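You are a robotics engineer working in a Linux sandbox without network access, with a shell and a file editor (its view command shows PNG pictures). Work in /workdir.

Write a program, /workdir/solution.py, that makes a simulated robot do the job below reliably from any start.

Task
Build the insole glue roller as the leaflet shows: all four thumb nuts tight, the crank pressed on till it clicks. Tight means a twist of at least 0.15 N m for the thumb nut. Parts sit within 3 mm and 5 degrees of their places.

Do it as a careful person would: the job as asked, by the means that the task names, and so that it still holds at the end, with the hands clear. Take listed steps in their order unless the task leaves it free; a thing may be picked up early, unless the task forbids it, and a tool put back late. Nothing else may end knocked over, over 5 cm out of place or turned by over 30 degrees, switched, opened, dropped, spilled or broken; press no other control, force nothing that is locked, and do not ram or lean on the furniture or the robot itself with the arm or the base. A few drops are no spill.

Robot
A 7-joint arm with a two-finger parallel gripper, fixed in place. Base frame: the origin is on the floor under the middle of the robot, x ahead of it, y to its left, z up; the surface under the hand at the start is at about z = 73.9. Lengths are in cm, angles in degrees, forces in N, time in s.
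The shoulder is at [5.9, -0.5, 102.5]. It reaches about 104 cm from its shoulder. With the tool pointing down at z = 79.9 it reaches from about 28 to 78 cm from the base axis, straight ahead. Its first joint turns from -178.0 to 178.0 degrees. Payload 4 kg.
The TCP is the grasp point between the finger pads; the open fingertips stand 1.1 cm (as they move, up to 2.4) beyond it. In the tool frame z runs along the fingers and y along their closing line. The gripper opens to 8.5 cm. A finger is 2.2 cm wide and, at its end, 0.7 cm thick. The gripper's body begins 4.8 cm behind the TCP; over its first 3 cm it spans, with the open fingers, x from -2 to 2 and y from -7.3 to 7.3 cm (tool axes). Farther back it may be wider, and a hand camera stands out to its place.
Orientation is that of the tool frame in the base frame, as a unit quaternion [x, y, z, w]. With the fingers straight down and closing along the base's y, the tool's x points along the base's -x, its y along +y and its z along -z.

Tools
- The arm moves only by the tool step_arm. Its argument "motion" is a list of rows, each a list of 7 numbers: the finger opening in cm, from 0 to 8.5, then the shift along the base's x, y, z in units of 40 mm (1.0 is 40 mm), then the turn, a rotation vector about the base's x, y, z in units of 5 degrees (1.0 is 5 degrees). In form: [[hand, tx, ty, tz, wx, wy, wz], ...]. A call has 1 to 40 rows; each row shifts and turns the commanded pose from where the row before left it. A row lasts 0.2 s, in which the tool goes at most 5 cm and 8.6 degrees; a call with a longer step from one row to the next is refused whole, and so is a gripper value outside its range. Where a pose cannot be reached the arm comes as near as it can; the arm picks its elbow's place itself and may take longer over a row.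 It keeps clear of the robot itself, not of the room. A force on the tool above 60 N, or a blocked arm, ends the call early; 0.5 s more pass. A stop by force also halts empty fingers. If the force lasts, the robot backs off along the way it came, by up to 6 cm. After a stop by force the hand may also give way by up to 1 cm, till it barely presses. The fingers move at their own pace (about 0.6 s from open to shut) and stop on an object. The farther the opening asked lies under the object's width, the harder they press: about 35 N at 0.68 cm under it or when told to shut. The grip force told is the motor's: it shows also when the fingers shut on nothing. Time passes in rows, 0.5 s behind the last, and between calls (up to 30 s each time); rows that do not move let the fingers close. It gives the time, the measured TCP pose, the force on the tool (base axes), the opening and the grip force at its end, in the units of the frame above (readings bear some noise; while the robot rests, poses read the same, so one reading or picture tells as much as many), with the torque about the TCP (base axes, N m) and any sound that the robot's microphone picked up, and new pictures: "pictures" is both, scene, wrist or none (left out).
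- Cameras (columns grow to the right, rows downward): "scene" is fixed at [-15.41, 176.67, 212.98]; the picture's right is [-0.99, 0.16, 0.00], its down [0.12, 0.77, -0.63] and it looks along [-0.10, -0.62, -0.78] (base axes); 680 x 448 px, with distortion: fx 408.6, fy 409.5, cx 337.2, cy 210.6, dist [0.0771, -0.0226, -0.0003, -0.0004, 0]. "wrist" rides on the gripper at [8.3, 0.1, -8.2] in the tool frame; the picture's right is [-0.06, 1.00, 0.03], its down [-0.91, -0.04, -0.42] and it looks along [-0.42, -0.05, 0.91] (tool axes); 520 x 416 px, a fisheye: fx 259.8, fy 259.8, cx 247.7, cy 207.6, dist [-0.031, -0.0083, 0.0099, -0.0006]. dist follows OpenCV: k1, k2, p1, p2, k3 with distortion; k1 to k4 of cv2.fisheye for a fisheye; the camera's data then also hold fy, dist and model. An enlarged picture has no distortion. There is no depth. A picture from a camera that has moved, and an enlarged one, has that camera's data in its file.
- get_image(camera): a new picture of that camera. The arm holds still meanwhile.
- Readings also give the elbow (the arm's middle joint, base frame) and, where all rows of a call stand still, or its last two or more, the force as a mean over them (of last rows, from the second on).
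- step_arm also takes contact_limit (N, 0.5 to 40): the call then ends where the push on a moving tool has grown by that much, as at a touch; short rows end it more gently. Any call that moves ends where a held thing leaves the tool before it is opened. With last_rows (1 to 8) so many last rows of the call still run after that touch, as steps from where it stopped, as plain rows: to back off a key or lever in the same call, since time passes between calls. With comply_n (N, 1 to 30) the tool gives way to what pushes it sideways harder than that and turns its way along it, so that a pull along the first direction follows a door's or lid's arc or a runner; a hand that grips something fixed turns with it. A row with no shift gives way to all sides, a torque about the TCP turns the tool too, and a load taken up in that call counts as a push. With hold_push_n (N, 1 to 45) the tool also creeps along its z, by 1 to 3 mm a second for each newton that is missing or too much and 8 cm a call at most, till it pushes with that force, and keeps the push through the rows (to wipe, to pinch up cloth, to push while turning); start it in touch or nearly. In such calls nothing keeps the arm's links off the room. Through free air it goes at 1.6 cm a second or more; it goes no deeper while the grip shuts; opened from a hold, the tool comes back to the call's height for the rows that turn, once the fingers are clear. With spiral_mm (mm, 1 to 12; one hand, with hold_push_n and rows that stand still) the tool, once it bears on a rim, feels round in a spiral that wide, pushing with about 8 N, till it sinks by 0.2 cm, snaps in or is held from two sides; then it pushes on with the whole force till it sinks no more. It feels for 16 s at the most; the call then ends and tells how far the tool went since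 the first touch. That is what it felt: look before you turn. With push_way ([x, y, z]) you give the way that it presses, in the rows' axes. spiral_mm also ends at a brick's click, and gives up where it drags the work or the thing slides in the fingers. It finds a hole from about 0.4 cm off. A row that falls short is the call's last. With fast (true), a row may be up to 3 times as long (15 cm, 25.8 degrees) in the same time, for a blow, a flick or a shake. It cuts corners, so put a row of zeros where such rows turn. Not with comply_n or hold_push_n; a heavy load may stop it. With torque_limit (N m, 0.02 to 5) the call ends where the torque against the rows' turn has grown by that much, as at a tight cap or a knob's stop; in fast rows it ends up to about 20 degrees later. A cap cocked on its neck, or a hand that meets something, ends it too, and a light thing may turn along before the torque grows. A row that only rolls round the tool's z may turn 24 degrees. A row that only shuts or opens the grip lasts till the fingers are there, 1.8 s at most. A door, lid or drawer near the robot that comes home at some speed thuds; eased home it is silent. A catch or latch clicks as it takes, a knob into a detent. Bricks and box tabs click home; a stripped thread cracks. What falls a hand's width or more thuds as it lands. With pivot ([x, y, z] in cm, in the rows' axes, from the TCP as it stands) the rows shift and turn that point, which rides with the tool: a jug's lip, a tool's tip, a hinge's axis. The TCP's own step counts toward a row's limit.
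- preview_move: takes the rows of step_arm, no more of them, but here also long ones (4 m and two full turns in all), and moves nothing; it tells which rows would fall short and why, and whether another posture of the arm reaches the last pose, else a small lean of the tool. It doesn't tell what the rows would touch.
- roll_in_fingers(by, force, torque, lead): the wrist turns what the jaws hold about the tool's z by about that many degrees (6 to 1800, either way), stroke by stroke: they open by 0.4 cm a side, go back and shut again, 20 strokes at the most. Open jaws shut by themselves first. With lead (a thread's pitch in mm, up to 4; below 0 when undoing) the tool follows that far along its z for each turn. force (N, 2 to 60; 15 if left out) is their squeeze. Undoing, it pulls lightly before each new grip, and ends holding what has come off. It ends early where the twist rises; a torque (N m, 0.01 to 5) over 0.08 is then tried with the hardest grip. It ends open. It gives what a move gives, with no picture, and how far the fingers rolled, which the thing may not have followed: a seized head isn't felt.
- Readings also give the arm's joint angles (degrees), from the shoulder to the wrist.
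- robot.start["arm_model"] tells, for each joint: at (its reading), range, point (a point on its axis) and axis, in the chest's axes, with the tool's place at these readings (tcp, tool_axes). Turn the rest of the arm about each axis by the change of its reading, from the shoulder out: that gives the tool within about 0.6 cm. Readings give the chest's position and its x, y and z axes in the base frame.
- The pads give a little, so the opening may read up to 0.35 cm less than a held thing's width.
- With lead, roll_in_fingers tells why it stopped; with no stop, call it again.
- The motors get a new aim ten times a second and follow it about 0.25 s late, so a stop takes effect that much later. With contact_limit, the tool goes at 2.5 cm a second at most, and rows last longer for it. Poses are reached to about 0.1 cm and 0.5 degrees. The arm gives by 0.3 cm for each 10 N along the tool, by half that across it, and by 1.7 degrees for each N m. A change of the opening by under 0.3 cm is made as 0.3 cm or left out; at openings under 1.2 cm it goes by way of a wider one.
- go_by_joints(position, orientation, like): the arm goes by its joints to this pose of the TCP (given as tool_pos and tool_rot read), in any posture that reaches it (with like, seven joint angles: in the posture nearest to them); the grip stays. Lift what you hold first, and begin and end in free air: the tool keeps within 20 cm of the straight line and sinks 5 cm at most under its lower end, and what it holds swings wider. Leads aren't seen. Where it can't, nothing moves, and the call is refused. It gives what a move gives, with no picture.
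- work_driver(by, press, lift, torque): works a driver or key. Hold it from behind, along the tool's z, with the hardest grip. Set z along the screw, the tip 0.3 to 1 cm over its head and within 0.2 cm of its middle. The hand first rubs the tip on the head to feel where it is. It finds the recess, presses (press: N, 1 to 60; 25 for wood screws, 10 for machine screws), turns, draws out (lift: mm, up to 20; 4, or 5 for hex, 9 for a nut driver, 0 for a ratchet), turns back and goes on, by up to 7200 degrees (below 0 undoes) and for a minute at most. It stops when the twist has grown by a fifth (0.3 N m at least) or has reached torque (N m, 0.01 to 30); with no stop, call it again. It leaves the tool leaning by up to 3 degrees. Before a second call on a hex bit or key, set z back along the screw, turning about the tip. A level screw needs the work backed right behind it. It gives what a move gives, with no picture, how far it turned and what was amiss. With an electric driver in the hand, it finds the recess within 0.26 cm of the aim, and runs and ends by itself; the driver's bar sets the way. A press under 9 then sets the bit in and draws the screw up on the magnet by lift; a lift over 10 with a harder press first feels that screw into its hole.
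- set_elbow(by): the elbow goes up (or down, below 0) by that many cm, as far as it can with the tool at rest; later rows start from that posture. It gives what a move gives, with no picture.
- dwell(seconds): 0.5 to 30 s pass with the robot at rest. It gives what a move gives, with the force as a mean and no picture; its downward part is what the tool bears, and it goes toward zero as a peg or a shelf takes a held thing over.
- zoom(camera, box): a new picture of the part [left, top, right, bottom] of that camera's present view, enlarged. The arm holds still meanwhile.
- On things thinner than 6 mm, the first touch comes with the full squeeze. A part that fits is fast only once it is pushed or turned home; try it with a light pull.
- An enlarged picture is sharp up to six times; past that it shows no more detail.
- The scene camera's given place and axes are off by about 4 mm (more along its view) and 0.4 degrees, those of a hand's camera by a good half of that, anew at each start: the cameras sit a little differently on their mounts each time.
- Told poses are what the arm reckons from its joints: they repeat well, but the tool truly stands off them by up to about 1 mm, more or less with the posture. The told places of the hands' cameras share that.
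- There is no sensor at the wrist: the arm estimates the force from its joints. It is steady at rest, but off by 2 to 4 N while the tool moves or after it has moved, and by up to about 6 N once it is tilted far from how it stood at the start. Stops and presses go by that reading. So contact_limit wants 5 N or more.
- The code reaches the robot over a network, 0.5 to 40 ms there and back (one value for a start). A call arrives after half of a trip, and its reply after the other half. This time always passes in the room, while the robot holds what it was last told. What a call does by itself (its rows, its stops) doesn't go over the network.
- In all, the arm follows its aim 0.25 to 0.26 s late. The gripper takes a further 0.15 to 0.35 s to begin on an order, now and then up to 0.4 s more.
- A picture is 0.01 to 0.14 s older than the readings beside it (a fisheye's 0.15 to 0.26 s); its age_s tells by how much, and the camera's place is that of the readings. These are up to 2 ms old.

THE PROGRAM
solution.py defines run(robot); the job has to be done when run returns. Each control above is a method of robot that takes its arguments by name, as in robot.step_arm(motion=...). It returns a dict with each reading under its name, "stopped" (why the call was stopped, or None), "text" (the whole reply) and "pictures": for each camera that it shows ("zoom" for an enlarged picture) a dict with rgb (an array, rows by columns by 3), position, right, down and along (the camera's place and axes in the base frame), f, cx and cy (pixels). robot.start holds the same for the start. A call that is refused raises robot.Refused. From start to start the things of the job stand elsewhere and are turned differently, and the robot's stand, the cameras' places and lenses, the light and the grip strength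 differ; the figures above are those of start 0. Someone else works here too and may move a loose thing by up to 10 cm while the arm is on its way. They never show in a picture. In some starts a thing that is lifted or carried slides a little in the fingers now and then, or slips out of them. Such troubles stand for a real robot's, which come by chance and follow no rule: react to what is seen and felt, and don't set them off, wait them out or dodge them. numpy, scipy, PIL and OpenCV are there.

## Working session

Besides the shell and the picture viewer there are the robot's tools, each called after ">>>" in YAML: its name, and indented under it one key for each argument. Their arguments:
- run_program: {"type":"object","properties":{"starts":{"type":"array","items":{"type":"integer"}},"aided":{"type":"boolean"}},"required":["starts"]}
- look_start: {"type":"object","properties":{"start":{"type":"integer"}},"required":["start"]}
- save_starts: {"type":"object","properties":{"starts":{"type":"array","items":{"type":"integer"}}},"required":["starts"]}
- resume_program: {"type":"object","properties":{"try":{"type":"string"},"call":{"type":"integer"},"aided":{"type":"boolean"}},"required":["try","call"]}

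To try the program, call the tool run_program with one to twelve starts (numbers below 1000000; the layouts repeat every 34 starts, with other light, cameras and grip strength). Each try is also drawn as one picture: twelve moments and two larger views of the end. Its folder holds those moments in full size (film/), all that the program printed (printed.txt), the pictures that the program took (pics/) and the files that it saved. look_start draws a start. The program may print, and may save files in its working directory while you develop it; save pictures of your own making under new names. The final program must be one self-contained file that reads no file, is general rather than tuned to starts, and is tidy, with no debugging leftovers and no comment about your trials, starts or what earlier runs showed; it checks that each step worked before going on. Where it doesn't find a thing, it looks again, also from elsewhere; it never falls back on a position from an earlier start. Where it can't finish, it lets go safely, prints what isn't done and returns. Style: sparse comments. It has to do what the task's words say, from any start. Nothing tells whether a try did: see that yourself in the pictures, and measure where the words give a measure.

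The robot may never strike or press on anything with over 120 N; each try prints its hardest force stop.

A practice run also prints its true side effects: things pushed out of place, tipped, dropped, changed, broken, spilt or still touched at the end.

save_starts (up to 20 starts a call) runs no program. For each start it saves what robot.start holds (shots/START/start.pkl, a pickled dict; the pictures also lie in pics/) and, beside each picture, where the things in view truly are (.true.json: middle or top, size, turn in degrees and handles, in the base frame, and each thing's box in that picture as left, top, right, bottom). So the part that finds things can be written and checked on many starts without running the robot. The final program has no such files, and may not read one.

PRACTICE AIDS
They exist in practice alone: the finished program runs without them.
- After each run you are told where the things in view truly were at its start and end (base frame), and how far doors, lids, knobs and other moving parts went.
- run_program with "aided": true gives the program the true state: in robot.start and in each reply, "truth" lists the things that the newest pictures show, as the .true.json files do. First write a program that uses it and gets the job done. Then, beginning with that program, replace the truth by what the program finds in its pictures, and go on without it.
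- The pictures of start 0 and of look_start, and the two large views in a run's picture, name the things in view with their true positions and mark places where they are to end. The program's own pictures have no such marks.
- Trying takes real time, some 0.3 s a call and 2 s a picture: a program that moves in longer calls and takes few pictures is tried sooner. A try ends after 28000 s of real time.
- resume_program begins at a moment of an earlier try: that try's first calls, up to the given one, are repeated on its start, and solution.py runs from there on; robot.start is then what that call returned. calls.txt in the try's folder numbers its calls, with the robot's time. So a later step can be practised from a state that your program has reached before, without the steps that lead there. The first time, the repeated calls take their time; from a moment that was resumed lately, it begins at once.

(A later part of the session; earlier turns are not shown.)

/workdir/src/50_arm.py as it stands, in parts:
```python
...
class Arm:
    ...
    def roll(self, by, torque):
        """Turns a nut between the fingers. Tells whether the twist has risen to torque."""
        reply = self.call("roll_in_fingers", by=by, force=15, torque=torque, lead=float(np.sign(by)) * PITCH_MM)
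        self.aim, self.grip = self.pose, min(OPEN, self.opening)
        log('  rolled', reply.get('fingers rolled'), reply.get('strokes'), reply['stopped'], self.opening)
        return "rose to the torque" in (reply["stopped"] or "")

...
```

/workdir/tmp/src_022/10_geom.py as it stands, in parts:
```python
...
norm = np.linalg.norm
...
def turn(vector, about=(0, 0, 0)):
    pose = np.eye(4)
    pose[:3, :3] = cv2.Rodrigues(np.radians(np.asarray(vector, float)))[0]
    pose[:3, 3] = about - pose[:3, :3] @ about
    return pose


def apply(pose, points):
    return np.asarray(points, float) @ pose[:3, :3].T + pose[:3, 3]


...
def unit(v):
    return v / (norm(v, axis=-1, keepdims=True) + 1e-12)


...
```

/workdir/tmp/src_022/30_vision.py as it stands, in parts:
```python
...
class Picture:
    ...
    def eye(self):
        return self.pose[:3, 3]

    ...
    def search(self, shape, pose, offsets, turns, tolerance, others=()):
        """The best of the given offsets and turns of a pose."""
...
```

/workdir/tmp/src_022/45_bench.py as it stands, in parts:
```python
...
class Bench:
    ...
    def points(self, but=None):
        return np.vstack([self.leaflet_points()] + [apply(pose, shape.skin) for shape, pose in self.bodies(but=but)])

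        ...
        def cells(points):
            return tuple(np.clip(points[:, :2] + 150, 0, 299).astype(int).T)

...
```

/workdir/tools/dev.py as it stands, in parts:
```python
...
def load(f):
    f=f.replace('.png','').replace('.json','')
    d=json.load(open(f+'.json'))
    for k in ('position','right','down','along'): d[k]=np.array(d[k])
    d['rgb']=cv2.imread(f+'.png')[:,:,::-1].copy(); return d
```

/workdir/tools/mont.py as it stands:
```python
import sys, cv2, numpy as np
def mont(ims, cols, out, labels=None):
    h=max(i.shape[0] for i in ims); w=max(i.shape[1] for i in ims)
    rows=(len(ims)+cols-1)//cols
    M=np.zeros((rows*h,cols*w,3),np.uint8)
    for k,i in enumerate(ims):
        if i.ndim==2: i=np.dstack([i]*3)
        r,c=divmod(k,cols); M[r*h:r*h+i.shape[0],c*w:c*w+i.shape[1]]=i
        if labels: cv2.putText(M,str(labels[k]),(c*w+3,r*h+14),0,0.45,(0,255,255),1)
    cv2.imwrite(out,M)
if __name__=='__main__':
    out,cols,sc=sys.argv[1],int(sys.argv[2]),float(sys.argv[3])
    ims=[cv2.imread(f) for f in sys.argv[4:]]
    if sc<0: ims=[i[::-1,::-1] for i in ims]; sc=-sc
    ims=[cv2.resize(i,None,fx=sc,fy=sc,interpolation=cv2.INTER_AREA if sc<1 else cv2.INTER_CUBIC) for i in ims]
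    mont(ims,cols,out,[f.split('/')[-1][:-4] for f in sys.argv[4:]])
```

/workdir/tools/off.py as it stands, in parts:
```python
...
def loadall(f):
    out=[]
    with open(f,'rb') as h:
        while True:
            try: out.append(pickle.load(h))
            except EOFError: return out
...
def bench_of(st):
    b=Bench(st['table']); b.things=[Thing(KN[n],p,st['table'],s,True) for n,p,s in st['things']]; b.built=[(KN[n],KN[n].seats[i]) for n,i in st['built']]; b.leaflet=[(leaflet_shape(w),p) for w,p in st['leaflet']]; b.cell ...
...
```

View /workdir/tmp/a.png

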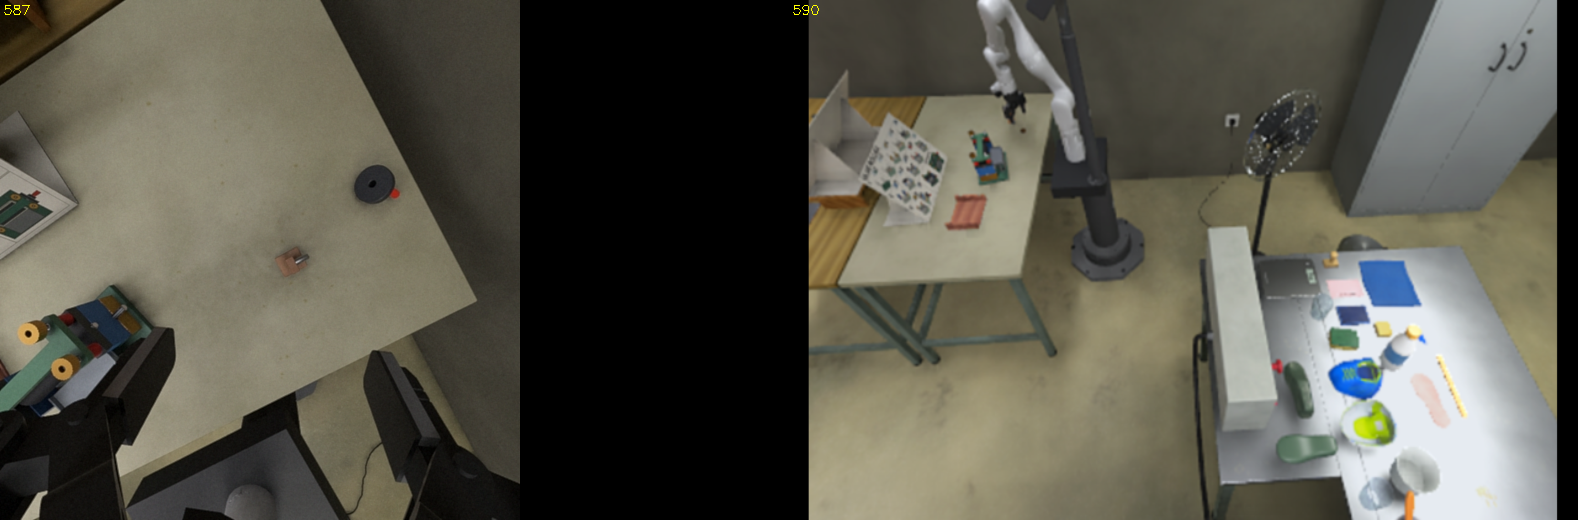

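```bash
cd /workdir && cat > tmp/t4.py <<'EOF'
exec(open('/workdir/tools/off.py').read())
import re
def fk(model,chest,q):
    T=np.eye(4); pts=[]
    for at,p,ax,a in zip(model['at'],model['point'],model['axis'],q):
        pts.append(apply(T,p)); T=T@turn((a-at)*np.array(ax),np.array(p))
    return np.array(pts+[apply(T,model['tcp'])])+chest
def links(d):
    s=pickle.load(open(d+'/start.pkl','rb')); out={}
    for l in open(d+'/trace.txt'):
        m=re.search(r'\[((?:[-\d.]+, ){6}[-\d.]+)\] ',l.split('}',1)[1])
        if m: out[int(l.split()[0])]=fk(s['arm_model'],s['chest position'],eval(m.group(1)))
    return out
if __name__=='__main__':
  ims=[];nm=[]
  for f in sorted(glob.glob('/workdir/runs/02[234]_*/state.pkl')):
    d=f[:-10]; sts=loadall(f); b=bench_of(sts[-1]); b0=bench_of(sts[0]); L=links(d); A=np.array(list(L.values()))
    H=cv2.convexHull(b.cells.astype(np.float32))[:,0]; E=np.roll(H,-1,0)-H; N=unit(np.c_[E[:,1],-E[:,0]]); k=np.argmax(norm(E,axis=1)*((N*H).sum(1)<0))
    fw=-N[k]; R=np.array([[fw[1],-fw[0]],fw])
    im=np.full((150,200,3),255,np.uint8); px=lambda p:np.clip(np.rint((p[...,:2]@R.T)*(1,-1)+(100,140)).astype(int),0,(199,149))
    for pts,c in (b.cells,(200,200,200)),(b0.cells,(160,160,160)),(b0.points(),(0,130,0)),(A[:,3],(255,0,0)),(A[:,5],(0,0,255)): u=px(pts); im[u[:,1],u[:,0]]=c
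    r=lambda p:(p[...,:2]@R[0]).max()
    print(d.split('start')[1],'edge %.0f/%.0f parts %.0f elbow %.0f wrist %.0f front %.0f'%(r(b0.cells),r(b.cells),r(np.array([t.centre for t in b0.things])),r(A[:,3]),r(A[:,5]),(b.cells@fw).min()),end=' | ')
    ims.append(cv2.resize(im,None,fx=1.3,fy=1.3,interpolation=0)); nm.append(d.split('start')[1])
  mont(ims,6,'/workdir/tmp/a.png',nm)
EOF
python tmp/t4.py
```

```text
1 edge 64/65 parts 50 elbow 37 wrist 59 front 40 | 11 edge 48/48 parts 34 elbow 18 wrist 37 front 27 | 21 edge 57/57 parts 44 elbow 32 wrist 52 front 41 | 30 edge 57/57 parts 44 elbow 28 wrist 47 front 33 | 32 edge 39/40 parts 17 elbow 42 wrist 45 front 17 | 6 edge 60/61 parts 41 elbow 40 wrist 57 front 31 | 114 edge 54/54 parts 45 elbow 28 wrist 45 front 30 | 149 edge 48/49 parts 34 elbow 36 wrist 53 front 35 | 185 edge 54/54 parts 42 elbow 24 wrist 53 front 31 | 221 edge 58/58 parts 51 elbow 24 wrist 51 front 38 | 256 edge 46/46 parts 35 elbow 20 wrist 35 front 27 | 294 edge 95/95 parts 48 elbow 30 wrist 50 front -97 | 330 edge 41/42 parts 27 elbow 16 wrist 34 front 16 | 365 edge 43/43 parts 30 elbow 20 wrist 30 front 15 | 400 edge 50/51 parts 37 elbow 18 wrist 38 front 32 | 439 edge 58/58 parts 48 elbow 24 wrist 48 front 26 | 444 edge 53/54 parts 41 elbow 26 wrist 42 front 34 | 480 edge 48/48 parts 32 elbow 8 wrist 20 front 36 | 510 edge 59/60 parts 47 elbow 42 wrist 48 front 9 | 547 edge 62/63 parts 43 elbow 40 wrist 60 front 31 | 583 edge 71/71 parts 53 elbow 40 wrist 71 front 29 | 619 edge 50/50 parts 37 elbow 32 wrist 56 front 23 | 654 edge 63/64 parts 50 elbow 36 wrist 54 front 26 | 694 edge 54/54 parts 41 elbow 29 wrist 51 front 32 | 730 edge 45/45 parts 31 elbow 19 wrist 42 front 26 | 767 edge 62/62 parts 42 elbow 45 wrist 59 front 29 | 802 edge 76/78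 parts 56 elbow 45 wrist 60 front 21 | 844 edge 48/48 parts 28 elbow 42 wrist 39 front 31 | 879 edge 51/52 parts 41 elbow 31 wrist 48 front 37 | 917 edge 62/66 parts 47 elbow 46 wrist 58 front 21 | 
```

View /workdir/tmp/a.png

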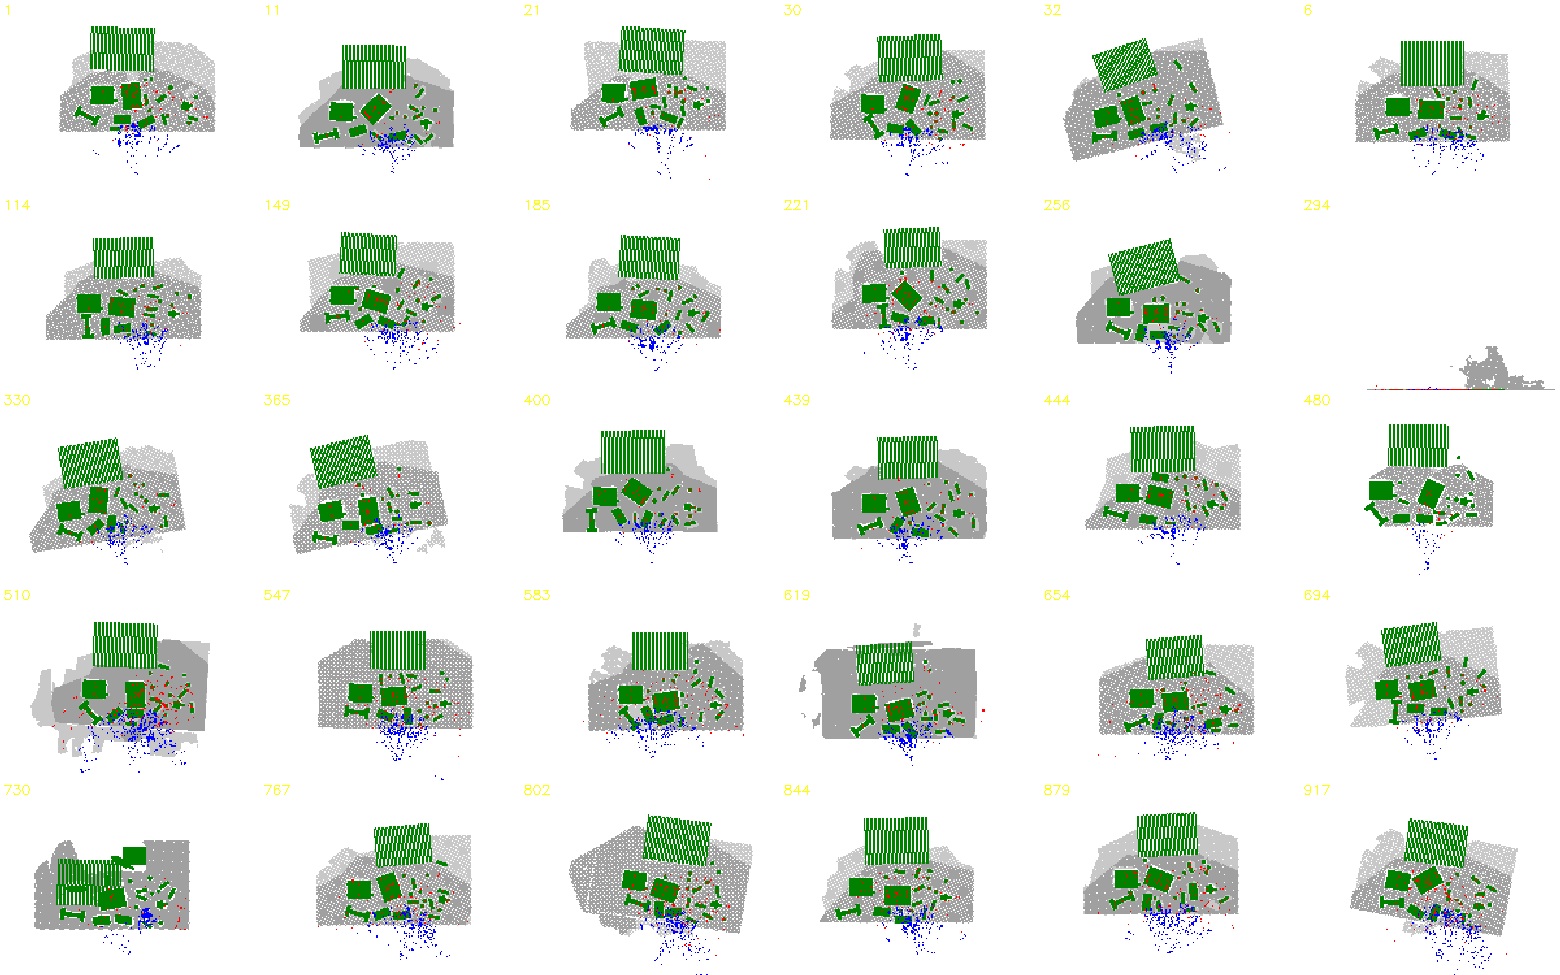

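```bash
cd /workdir && wc -l src/*.py && cat src/10_geom.py src/20_parts.py src/25_kinds.py
```

```text
  224 src/10_geom.py
   77 src/20_parts.py
  151 src/25_kinds.py
  223 src/30_vision.py
  208 src/40_scan.py
  119 src/45_bench.py
  237 src/50_arm.py
  166 src/55_plan.py
  185 src/60_eyes.py
  127 src/70_build.py
  197 src/80_main.py
 1914 total
"""Builds the insole glue roller. Lengths are in cm, angles in degrees, poses are 4 x 4 matrices."""
import itertools
from collections import Counter, namedtuple
from contextlib import suppress
from dataclasses import dataclass, replace
from functools import cached_property, lru_cache, partial

import cv2
import numpy as np
from scipy.spatial import cKDTree
from scipy.spatial.transform import Rotation

X, Y, Z = np.eye(3)
inv = np.linalg.inv
norm = np.linalg.norm
NO_POINTS = np.zeros((0, 3))


# ---------------------------------------------------------------- geometry

def shift(*by):
    pose = np.eye(4)
    pose[:3, 3] = np.ravel(by)
    return pose


def turn(vector, about=(0, 0, 0)):
    pose = np.eye(4)
    pose[:3, :3] = cv2.Rodrigues(np.radians(np.asarray(vector, float)))[0]
    pose[:3, 3] = about - pose[:3, :3] @ about
    return pose


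def apply(pose, points):
    return np.asarray(points, float) @ pose[:3, :3].T + pose[:3, 3]


def turn_between(a, b):
    return Rotation.from_matrix(b[:3, :3] @ a[:3, :3].T).as_rotvec(degrees=True)


def unit(v):
    return v / (norm(v, axis=-1, keepdims=True) + 1e-12)


def angle(a, b):
    return np.degrees(np.arccos(np.clip(unit(a) @ unit(b), -1, 1)))


def bearing(v):
    return np.degrees(np.arctan2(v[1], v[0]))


def heading(degrees):
    return np.array([np.cos(np.radians(degrees)), np.sin(np.radians(degrees)), 0])


def wrap(degrees):
    return (degrees + 180) % 360 - 180


def spaced(a, b, step):
    count = max(1, int(round(norm(np.subtract(b, a)) / step)))
    return a + np.multiply.outer((np.arange(count) + 0.5) / count, np.subtract(b, a))


def scattered(points, first, count):
    """So many of the points, each as far as can be from first and from the others."""
    gaps, chosen = norm(points - first, axis=1), []
    for _ in range(count):
        chosen.append(points[gaps.argmax()])
        gaps = np.minimum(gaps, norm(points - chosen[-1], axis=1))
    return np.array(chosen)


def box(x, y, z):
    """Each extent is a half size or a (from, to) pair."""
    spans = np.array([sorted(s) if np.ndim(s) else (-s, s) for s in (x, y, z)], float)
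    return spans[:, 0], spans[:, 1], -1


def rod(axis, centre, span, radius):
    spans = [(c - radius, c + radius) for c in centre]
    spans.insert(axis, span)
    return box(*spans)[:2] + (axis,)


def solid_distance(solid, points):
    low, high, axis = solid
    offset = np.abs(points - (low + high) / 2)
    gap = offset - (high - low) / 2
    if axis >= 0:
        a, b = (axis + 1) % 3, (axis + 2) % 3
        gap = np.c_[gap[:, axis], np.hypot(offset[:, a], offset[:, b]) - (high[a] - low[a]) / 2]
    return norm(np.maximum(gap, 0), axis=1) + np.minimum(gap.max(1), 0)


class Shape:
    """A rigid body of boxes and rods, with the edges that a camera sees on it."""

    def __init__(self, solids, bores=(), lines=(), step=0.25):
        self.solids, self.bores, self.lines, self.step = list(solids), list(bores), lines, step
        self.low = np.min([s[0] for s in self.solids], 0)
        self.high = np.max([s[1] for s in self.solids], 0)
        self.centre = (self.low + self.high) / 2
        self.radius = norm(self.high - self.low) / 2

    def distance(self, points):
        return np.min([solid_distance(s, points) for s in self.solids], 0)

    def contains(self, points):
        inside = self.distance(points) < 0
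        for bore in self.bores:
            inside &= solid_distance(bore, points) > 0
        return inside

    def rims(self, solid):
        """Points on a solid's edges, each with the normals of the two faces that meet there."""
        low, high, axis = solid
        middle, half, axes = (low + high) / 2, (high - low) / 2, np.eye(3)
        for k in range(3) if axis < 0 else [axis]:
            a, b = axes[(k + 1) % 3], axes[(k + 2) % 3]
            if axis < 0:
                for i, j in itertools.product((-1, 1), repeat=2):
                    centre = middle + (i * a + j * b) * half
                    points = spaced(centre - axes[k] * half, centre + axes[k] * half, self.step)
                    yield points, a + 0 * points, b + 0 * points
            else:
                t = spaced(0, 2 * np.pi, min(0.4, 0.7 * self.step / (half @ a)))
                out = np.outer(np.cos(t), a) + np.outer(np.sin(t), b)
                for i in (-1, 1):
                    yield middle + (out + i * axes[k]) * half, out, axes[k] + 0 * out

    @cached_property
    def creases(self):
        points, u, v = map(np.vstack, zip(*(r for s in self.solids + self.bores for r in self.rims(s))))
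        filled = sum(self.contains(points + 0.02 * (i * u + j * v)) for i in (-1, 1) for j in (-1, 1))
        found = [(points[filled % 2 == 1], np.cross(u, v)[filled % 2 == 1])]
        for a, b in self.lines:
            along = spaced(a, b, self.step)
            found.append((along, unit(np.subtract(b, a)) + 0 * along))
        return tuple(map(np.vstack, zip(*found)))

    @cached_property
    def corners(self):
        found = []
        for solid in self.solids:
            if solid[2] < 0:
                found.append(np.array(list(itertools.product(*zip(*solid[:2])))))
            else:
                found.append(np.vstack([r[0] for r in self.rims(solid)]))
        return found

    @cached_property
    def hull(self):
        return np.vstack(self.corners)

    @cached_property
    def probes(self):
        """A few points spread through the body's bulk."""
        points = np.random.default_rng(0).uniform(self.low, self.high, (4000, 3))
        depth = self.distance(points)
        return scattered(points[depth < max(-0.51, 0.7 * np.median(depth[depth < 0]))], self.centre, 24)

    @cached_property
    def skin(self):
        found = []
        for low, high, axis in self.solids:
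            step = np.clip((high - low).min() / 3, 0.45, 1.2)
            ticks = [np.linspace(-1, 1, int(size / step) + 2) for size in high - low]
            grid = np.stack(np.meshgrid(*ticks), -1).reshape(-1, 3)
            grid = grid[np.abs(grid).max(1) > 0.999]
            if axis >= 0:
                across = [k for k in range(3) if k != axis]
                grid[:, across] = unit(grid[:, across]) * np.abs(grid[:, across]).max(1, keepdims=True)
            found.append((low + high) / 2 + grid * (high - low) / 2)
        return np.vstack(found)

    def hides(self, points, eye, grow=0.0):
        ray = eye - points + 1e-9
        hidden = np.zeros(len(points), bool)
        for low, high, axis in self.solids:
            a, b = (low - grow - points) / ray, (high + grow - points) / ray
            enter, leave = np.maximum(np.minimum(a, b).max(1), 0), np.minimum(np.maximum(a, b).min(1), 1)
            if axis >= 0 and (enter < leave).any():
                across = [k for k in range(3) if k != axis]
                o, d = (points - (low + high) / 2)[:, across], ray[:, across]
                dd = (d * d).sum(1)
                mid = -(o * d).sum(1) / dd
                radius = (high - low)[across[0]] / 2 + grow
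                half = np.sqrt(np.maximum(mid ** 2 - ((o * o).sum(1) - radius ** 2) / dd, 0))
                enter, leave = np.maximum(enter, mid - half), np.minimum(leave, mid + half)
            hidden |= enter < leave
        return hidden

    def edges(self, eye):
        """Points and directions of the creases and outlines seen from eye."""
        found = [self.creases]
        for low, high, axis in self.solids:
            if axis < 0:
                continue
            middle, half, along = (low + high) / 2, (high - low) / 2, np.eye(3)[axis]
            radius, toward = half[(axis + 1) % 3], (eye - middle) * (1 - along)
            cos = radius / (norm(toward) + 1e-9)
            for side in (-1, 1) if cos < 0.7 else ():
                out = cos * unit(toward) + side * np.sqrt(1 - cos ** 2) * np.cross(along, unit(toward))
                points = spaced(middle - along * half, middle + along * half, self.step) + radius * out
                found.append((points, along + 0 * points))
        points, directions = map(np.vstack, zip(*found))
        seen = ~self.hides(points, eye, -0.015) & (np.abs((directions * unit(eye - points)).sum(1)) < 0.985)
        return points[seen], directions[seen]


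def clearance(points, bodies, enough=3.0):
    """The least distance from points to (shape, pose) bodies."""
    least = enough
    for shape, pose in bodies:
        local = (points - pose[:3, 3]) @ pose[:3, :3]
        local = local[((local > shape.low - max(least, 0)) & (local < shape.high + max(least, 0))).all(1)]
        if len(local):
            least = min(least, shape.distance(local).min())
    return least


# ---------------------------------------------------------------- the kit and the hand

SIDES = (-1, 1)
PLATE, POST_TOP, PIN_TOP = 1.45, 15.63, 4.22
NUT_FREE, PITCH_MM, TIGHT = 0.75, 1.25, 0.15
ROLLER_PLAY = 0.12
POSTS = [(i * 7.8, j * 2.7) for i in SIDES for j in SIDES]
PINS = [(i * 4.5, -5.6) for i in SIDES]


def bearing_block(height, grooves):
    bores = [rod(2, (0, j * 2.7), (0, height), 0.47) for j in SIDES] + [rod(0, (0, z), 0.89, 0.56) for z in grooves]
    lines = [((-0.89, j * 0.56, z), (0.89, j * 0.56, z)) for j in SIDES for z in grooves]
    return Shape([box(0.89, 3.79, (0, height))], bores, lines)


def roller(shaft_end):
    return Shape([rod(0, (0, 0), 5.46, 2.19), rod(0, (0, 0), 6.7, 0.8), rod(0, (0, 0), (-8.8, shaft_end), 0.5)])


BASE = Shape([box(9.48, (-8.18, 5.28), (0.1, PLATE))]
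             + [rod(2, p, (1, POST_TOP - 0.22), 0.395) for p in POSTS]
             + [rod(2, p, (POST_TOP - 0.04, POST_TOP), 0.3) for p in POSTS]
             + [rod(2, p, (1, PIN_TOP - 0.3), 0.4) for p in PINS]
             + [rod(2, p, (PIN_TOP - 0.04, PIN_TOP), 0.25) for p in PINS]
             + [box((i * 6.2, i * 6.6), 3.42, (1, 1.75)) for i in SIDES]
             + [box((i * 3.5, i * 6.6), (j * 3.02, j * 3.42), (1, 1.75)) for i in SIDES for j in SIDES], step=0.35)
TROUGH = Shape([box(6.04, 2.9, (0, 2.16))], [box(5.77, 2.63, (0.25, 2.16))], step=0.35)
BOTTOM_BEARING = bearing_block(3.19, [3.19])
MIDDLE_BEARING = bearing_block(4.39, [0, 4.39])
COVER = bearing_block(1.57, [0])
RIBBED_ROLLER, RUBBER_ROLLER = roller(10.9), roller(8.8)
LONG_SHAFT = Shape([rod(0, (0, 0), (9.1, 10.9), 0.5)], step=0.1)
FEED_PLATE = Shape([box(5.82, (-2.63, -2.37), (0, 5.58)), box(6, (-2.37, 2.65), (5.03, 5.32))]
                   + [box((i * 5.82, i * 6), (-2.37, 2.65), (5.03, 6.05)) for i in SIDES]
                   + [rod(2, (i * 4.5, -0.42), (0, 5.2), 0.8) for i in SIDES], step=0.3)
SLEEVE = Shape([rod(2, (0, 0), (0, 1.93), 0.9)], [rod(2, (0, 0), (0, 1.93), 0.46)], step=0.2)
NUT = Shape([rod(2, (0, 0), (0.35, 1.48), 1.21), rod(2, (0, 0), (0, 1), 0.78)], [rod(2, (0, 0), (0, 1.48), 0.42)],
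            step=0.2)
BRIDGE = Shape([box(8, 1.2, (0, 0.98))] + [box((i * 6.7, i * 8.9), 3.8, (0, 0.98)) for i in SIDES],
               [rod(2, p, (0, 0.98), 0.47) for p in POSTS], step=0.3)
CRANK = Shape([rod(0, (0, 0), (0, 1.38), 2.77), rod(0, (0, 0), (1, 2.4), 1.1), rod(0, (0, -2), (1, 4.95), 0.6)])
STAND = Shape([box((-2, 2.2), 1.8, (0, 0.4)), box(0.56, 1.2, (0, 5.9))])
CRADLE = Shape([box(8.4, 6.5, (0, 0.42))] + [box((i * 7.22, i * 8.4), 6.5, (0, 3.25)) for i in SIDES], step=0.4)

DOWN = np.diag([1.0, -1, -1, 1])
OPEN = 8.5
TABLE_ABOUT = 73.9


def hand_pose(point, yaw, tilt=0.0):
    """Fingers down, the camera's side toward yaw; a tilt lifts that side."""
    return shift(point) @ turn(yaw * Z) @ turn(-tilt * Y) @ DOWN


def fingertip(opening):
    """How far the fingertips stand beyond the TCP; the fingers swing on links."""
    return np.sqrt(5.715 ** 2 - (opening / 2 - 0.6) ** 2) - 3.3


@lru_cache(128)
def gripper_shape(opening):
    tip, pad = fingertip(opening), opening / 2
    links = [(1.12, pad, pad + 0.72, tip - 3.8, tip), (0.75, pad + 0.3, pad + 1.35, tip - 4.2, tip - 0.6),
             (1.4, pad, pad + 3.1, tip - 5.7, tip - 4), (1.8, max(pad - 1.8, 0), 5 + pad / 2, tip - 7.2, tip - 5.7),
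             (1.4, 4, 6.4 + pad / 5, -9.5, tip - 7.2)]
    solids = [box(x, (s * y0, s * y1), (z0, z1)) for x, y0, y1, z0, z1 in links for s in SIDES]
    return Shape(solids + [box(2, 4.3, (-10.2, -4.8))])


@lru_cache(128)
def hand_shape(opening):
    wrist = [rod(2, (0, 0), (-20, -10.2), 3.8), rod(2, (0, 0), (-35, -20), 4.6), box((-5.3, -3.1), 1.7, (-12.1, -8.3))]
    cameras = [box((5.6, 9.8), 1.7, (-11.7, -8)), box((3, 7), 1, (-12.6, -9.8)), box((3.2, 7.5), 4.6, (-16.4, -13.9))]
    return Shape(gripper_shape(opening).solids + wrist + cameras)


@lru_cache
def leaflet_shape(width):
    """The leaflet's sheet with the ruled lines between its panels."""
    rows, columns = np.linspace(0.02, 0.645, 4), np.linspace(-0.478, 0.478, 6)
    lines = [((columns[0], z), (columns[-1], z)) for z in rows] + [((0.191, rows[0]), (0.191, rows[1]))]
    lines += [((x, rows[1 if k in (3, 4) else 0]), (x, rows[-1])) for k, x in enumerate(columns)]
    return Shape([box(width / 2, (0, 0.05), (0, 0.72 * width))],
                 lines=np.insert(width * np.array(lines), 1, 0, axis=2), step=2.0)


Grip = namedtuple("Grip", "cost pose width")


def pinches(centre, yaw, width, depths, cost=0.0, slides=(0, -0.4, 0.4, -0.85, 0.85)):
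    """Tool poses on a part with the pads on centre and the fingertips so deep beyond it."""
    tilts = [*range(-180, 180, 15), -8, -4, 4, 8]
    return [Grip(cost + abs(tilt) / 30 + 0.7 * k + 2 * abs(slide),
                 hand_pose(centre, yaw + flip, tilt) @ shift(-slide, 0, depth - fingertip(width)), width)
            for flip in (0, 180) for tilt in tilts for k, depth in enumerate(depths) for slide in slides]


def top_to_bottom(height, slides=(0,)):
    """Grips that only serve to fetch a part that lies on its side out of a corner."""
    return [grip._replace(pose=shift(height / 2 * Z) @ turn(90 * X) @ grip.pose)
            for grip in pinches((0, 0, 0), 0, height, (0.55, 0.1), 8, slides)]


def bearing_grips(height, depths):
    return (pinches((0, 0, height - 0.5), 90, 1.78, depths, slides=(0, 0.1))
            + pinches((0, 0, height / 2), 0, 7.58, (0.55, 0.25), cost=1.2) + top_to_bottom(height, (0, -2.2, 2.2)))


def crank_grips():
    """On the hub the pads stand just before the wheel, so that they push it; the rim is the second choice."""
    grips = []
    for roll, lean, flip in itertools.product(range(-180, 180, 15), range(-60, 91, 10), (0, 180)):
        cost, hand = abs(roll) / 40 + abs(lean) / 60, turn(flip * Z) @ DOWN
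        hub = shift(1.5, 0, -0.5 * heading(2 * lean)[0]) @ turn(lean * Y) @ shift(1.1, 0, fingertip(2.2))
        rim = shift(0.9, 0, 0) @ turn(lean * Y) @ shift(0, 0, fingertip(5.5) - 0.6)
        grips += [Grip(cost, turn(roll * X) @ hub @ hand, 2.2)] * (lean >= 0)
        grips += [Grip(cost + 3, turn(roll * X) @ rim @ hand, 5.5)]
    return grips


def turns(axis, count):
    return [turn(360 * k / count * axis) for k in range(count)]


@dataclass(eq=False)
class Kind:
    """Seats are poses on the base; entry is the height at which the part begins to engage; draw is how far it
    has to go along its own x to come free."""
    name: str
    shape: Shape
    colour: str
    spins: int = 2
    seats: tuple = ()
    grips: tuple = ()
    entry: float = POST_TOP
    reversible: bool = False
    rolls: bool = False
    stored_at: float = 0.0
    squeeze: float = 0.7
    draw: float = 0.0

    @cached_property
    def symmetries(self):
        overturns = turns(X, 24) if self.rolls else [np.eye(4)] + [turn(180 * Y, self.shape.centre)] * self.reversible
        return [a @ b for a in turns(Z, self.spins) for b in overturns]

    @property
    def slides(self):
        return self.entry in (POST_TOP, PIN_TOP)

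    def resembles(self, other):
        families = {"grey", "steel", "dark", "black"}, {"brass", "wood"}, {"red", "wood"}, {self.colour}
        return any({self.colour, other.colour} <= family for family in families)

    def way_in(self, seat):
        """How far above its seat the part begins to engage."""
        return self.entry - seat[2, 3] - self.shape.low[2]

    def round_in(self, pose):
        return self.spins > 2 and abs(pose[2, 2]) > 0.9

    def fits_hand(self, grip):
        return clearance(self.shape.skin, [(hand_shape(grip.width + 0.4), grip.pose)]) > 0.1

    def lying(self, vector):
        """The pose on the table when turned over by vector."""
        pose = turn(vector) @ shift(-self.shape.centre)
        return shift(-apply(pose, self.shape.hull)[:, 2].min() * Z) @ pose

    @cached_property
    def rests(self):
        """The ways in which the part can lie on the table, the right way up first."""
        if self.rolls:
            return [self.lying(0 * Y)]
        if self.shape is CRANK:
            return [self.lying(side * a * X) for a in range(15, 180, 30) for side in SIDES] + [self.lying(-90 * Y)]
        angles = [0, 90] + [180] * (not self.reversible) + [-90] * (self.spins == 1)
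        return [self.lying(a * Y) for a in angles] + [self.lying(a * X) for a in (90, -90) if self.spins <= 2]

    @cached_property
    def ups(self):
        """The directions in the part that can point up when it lies on the table."""
        return np.array([(rest @ symmetry)[2, :3] for rest in self.rests for symmetry in self.symmetries])


def at_ends(z):
    return tuple(shift(i * 7.8, 0, z) for i in SIDES)


def on_posts(z):
    return tuple(shift(*post, z) for post in POSTS)


base = Kind("base", BASE, "green", 1)
cradle = Kind("cradle", CRADLE, "wood")
stand = Kind("crank's stand", STAND, "wood")
trough = Kind("glue trough", TROUGH, "grey", 2, (shift(0, 0, 1.52),),
              pinches((0, 0, 1.4), 0, 5.8, (0.7, 0.3)) + pinches((5.9, 0, 1.6), 90, 0.27, (0.8, 0.3), 4, (0,)), 1.75,
              squeeze=0.55)
bottom_bearing = Kind("bottom bearing", BOTTOM_BEARING, "brass", 2, at_ends(1.52), bearing_grips(3.19, (0.7, 0.4)))
ribbed_roller = Kind("ribbed roller", RIBBED_ROLLER, "steel", 1, (shift(0, 0, 4.68),),
                     pinches((0, 0, 0), 0, 4.38, (0.7,), slides=(0, -3, 3)), 3.0, rolls=True, stored_at=3.0)
feed_plate = Kind("feed plate", FEED_PLATE, "grey", 1, (shift(0, -5.16, 1.52),),
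                  pinches((0, 0.01, 5.17), 0, 5.28, (0.65,), slides=(0,))
                  + pinches((5.91, 0, 5.7), 90, 0.18, (0.3, 0.1), 6, (0, -0.85, 0.85))
                  + pinches((0, -2.5, 0.9), 0, 0.26, (0.6,), 6, (0,)), PIN_TOP)
middle_bearing = Kind("middle bearing", MIDDLE_BEARING, "blue", 2, at_ends(4.8), bearing_grips(4.39, (1.0, 0.6)),
                      reversible=True)
rubber_roller = Kind("rubber roller", RUBBER_ROLLER, "black", 2, (shift(0, 0, 9.18),),
                     pinches((0, 0, 0), 0, 4.38, (1.0, 0.6), slides=(0, -3, 3)), 7.4, rolls=True, stored_at=3.0)
cover = Kind("bearing cover", COVER, "dark", 2, at_ends(9.25), bearing_grips(1.57, (0.7, 0.3)))
sleeve = Kind("buffer sleeve", SLEEVE, "red", 24, on_posts(10.85),
              pinches((0, 0, 1.0), 0, 1.8, (0.6, 0.25)) + top_to_bottom(1.93), reversible=True, squeeze=0.3)
bridge = Kind("top bridge", BRIDGE, "green", 2, (shift(0, 0, 12.82),),
              pinches((0, 0, 0.6), 0, 2.4, (0.4, 0.2)) + pinches((7.8, 2.6, 0.6), 90, 2.2, (0.4, 0.2), 5),
              reversible=True)
nut = Kind("thumb nut", NUT, "brass", 24, on_posts(13.8),
           pinches((0, 0, 0.9), 0, 2.4, (0.5, 0.25)) + top_to_bottom(1.48))
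crank = Kind("crank", CRANK, "dark", 1, (shift(9.3, 0, 4.68),), crank_grips(), 0.0, stored_at=4.46, squeeze=2.0,
             draw=2.3)

ORDER = (trough, bottom_bearing, ribbed_roller, feed_plate, middle_bearing, rubber_roller, cover, sleeve, bridge,
         nut, crank)
KINDS = (base, cradle) + ORDER
STAND_UNDER_CRANK = shift(-1.0, 0, -4.46)
```

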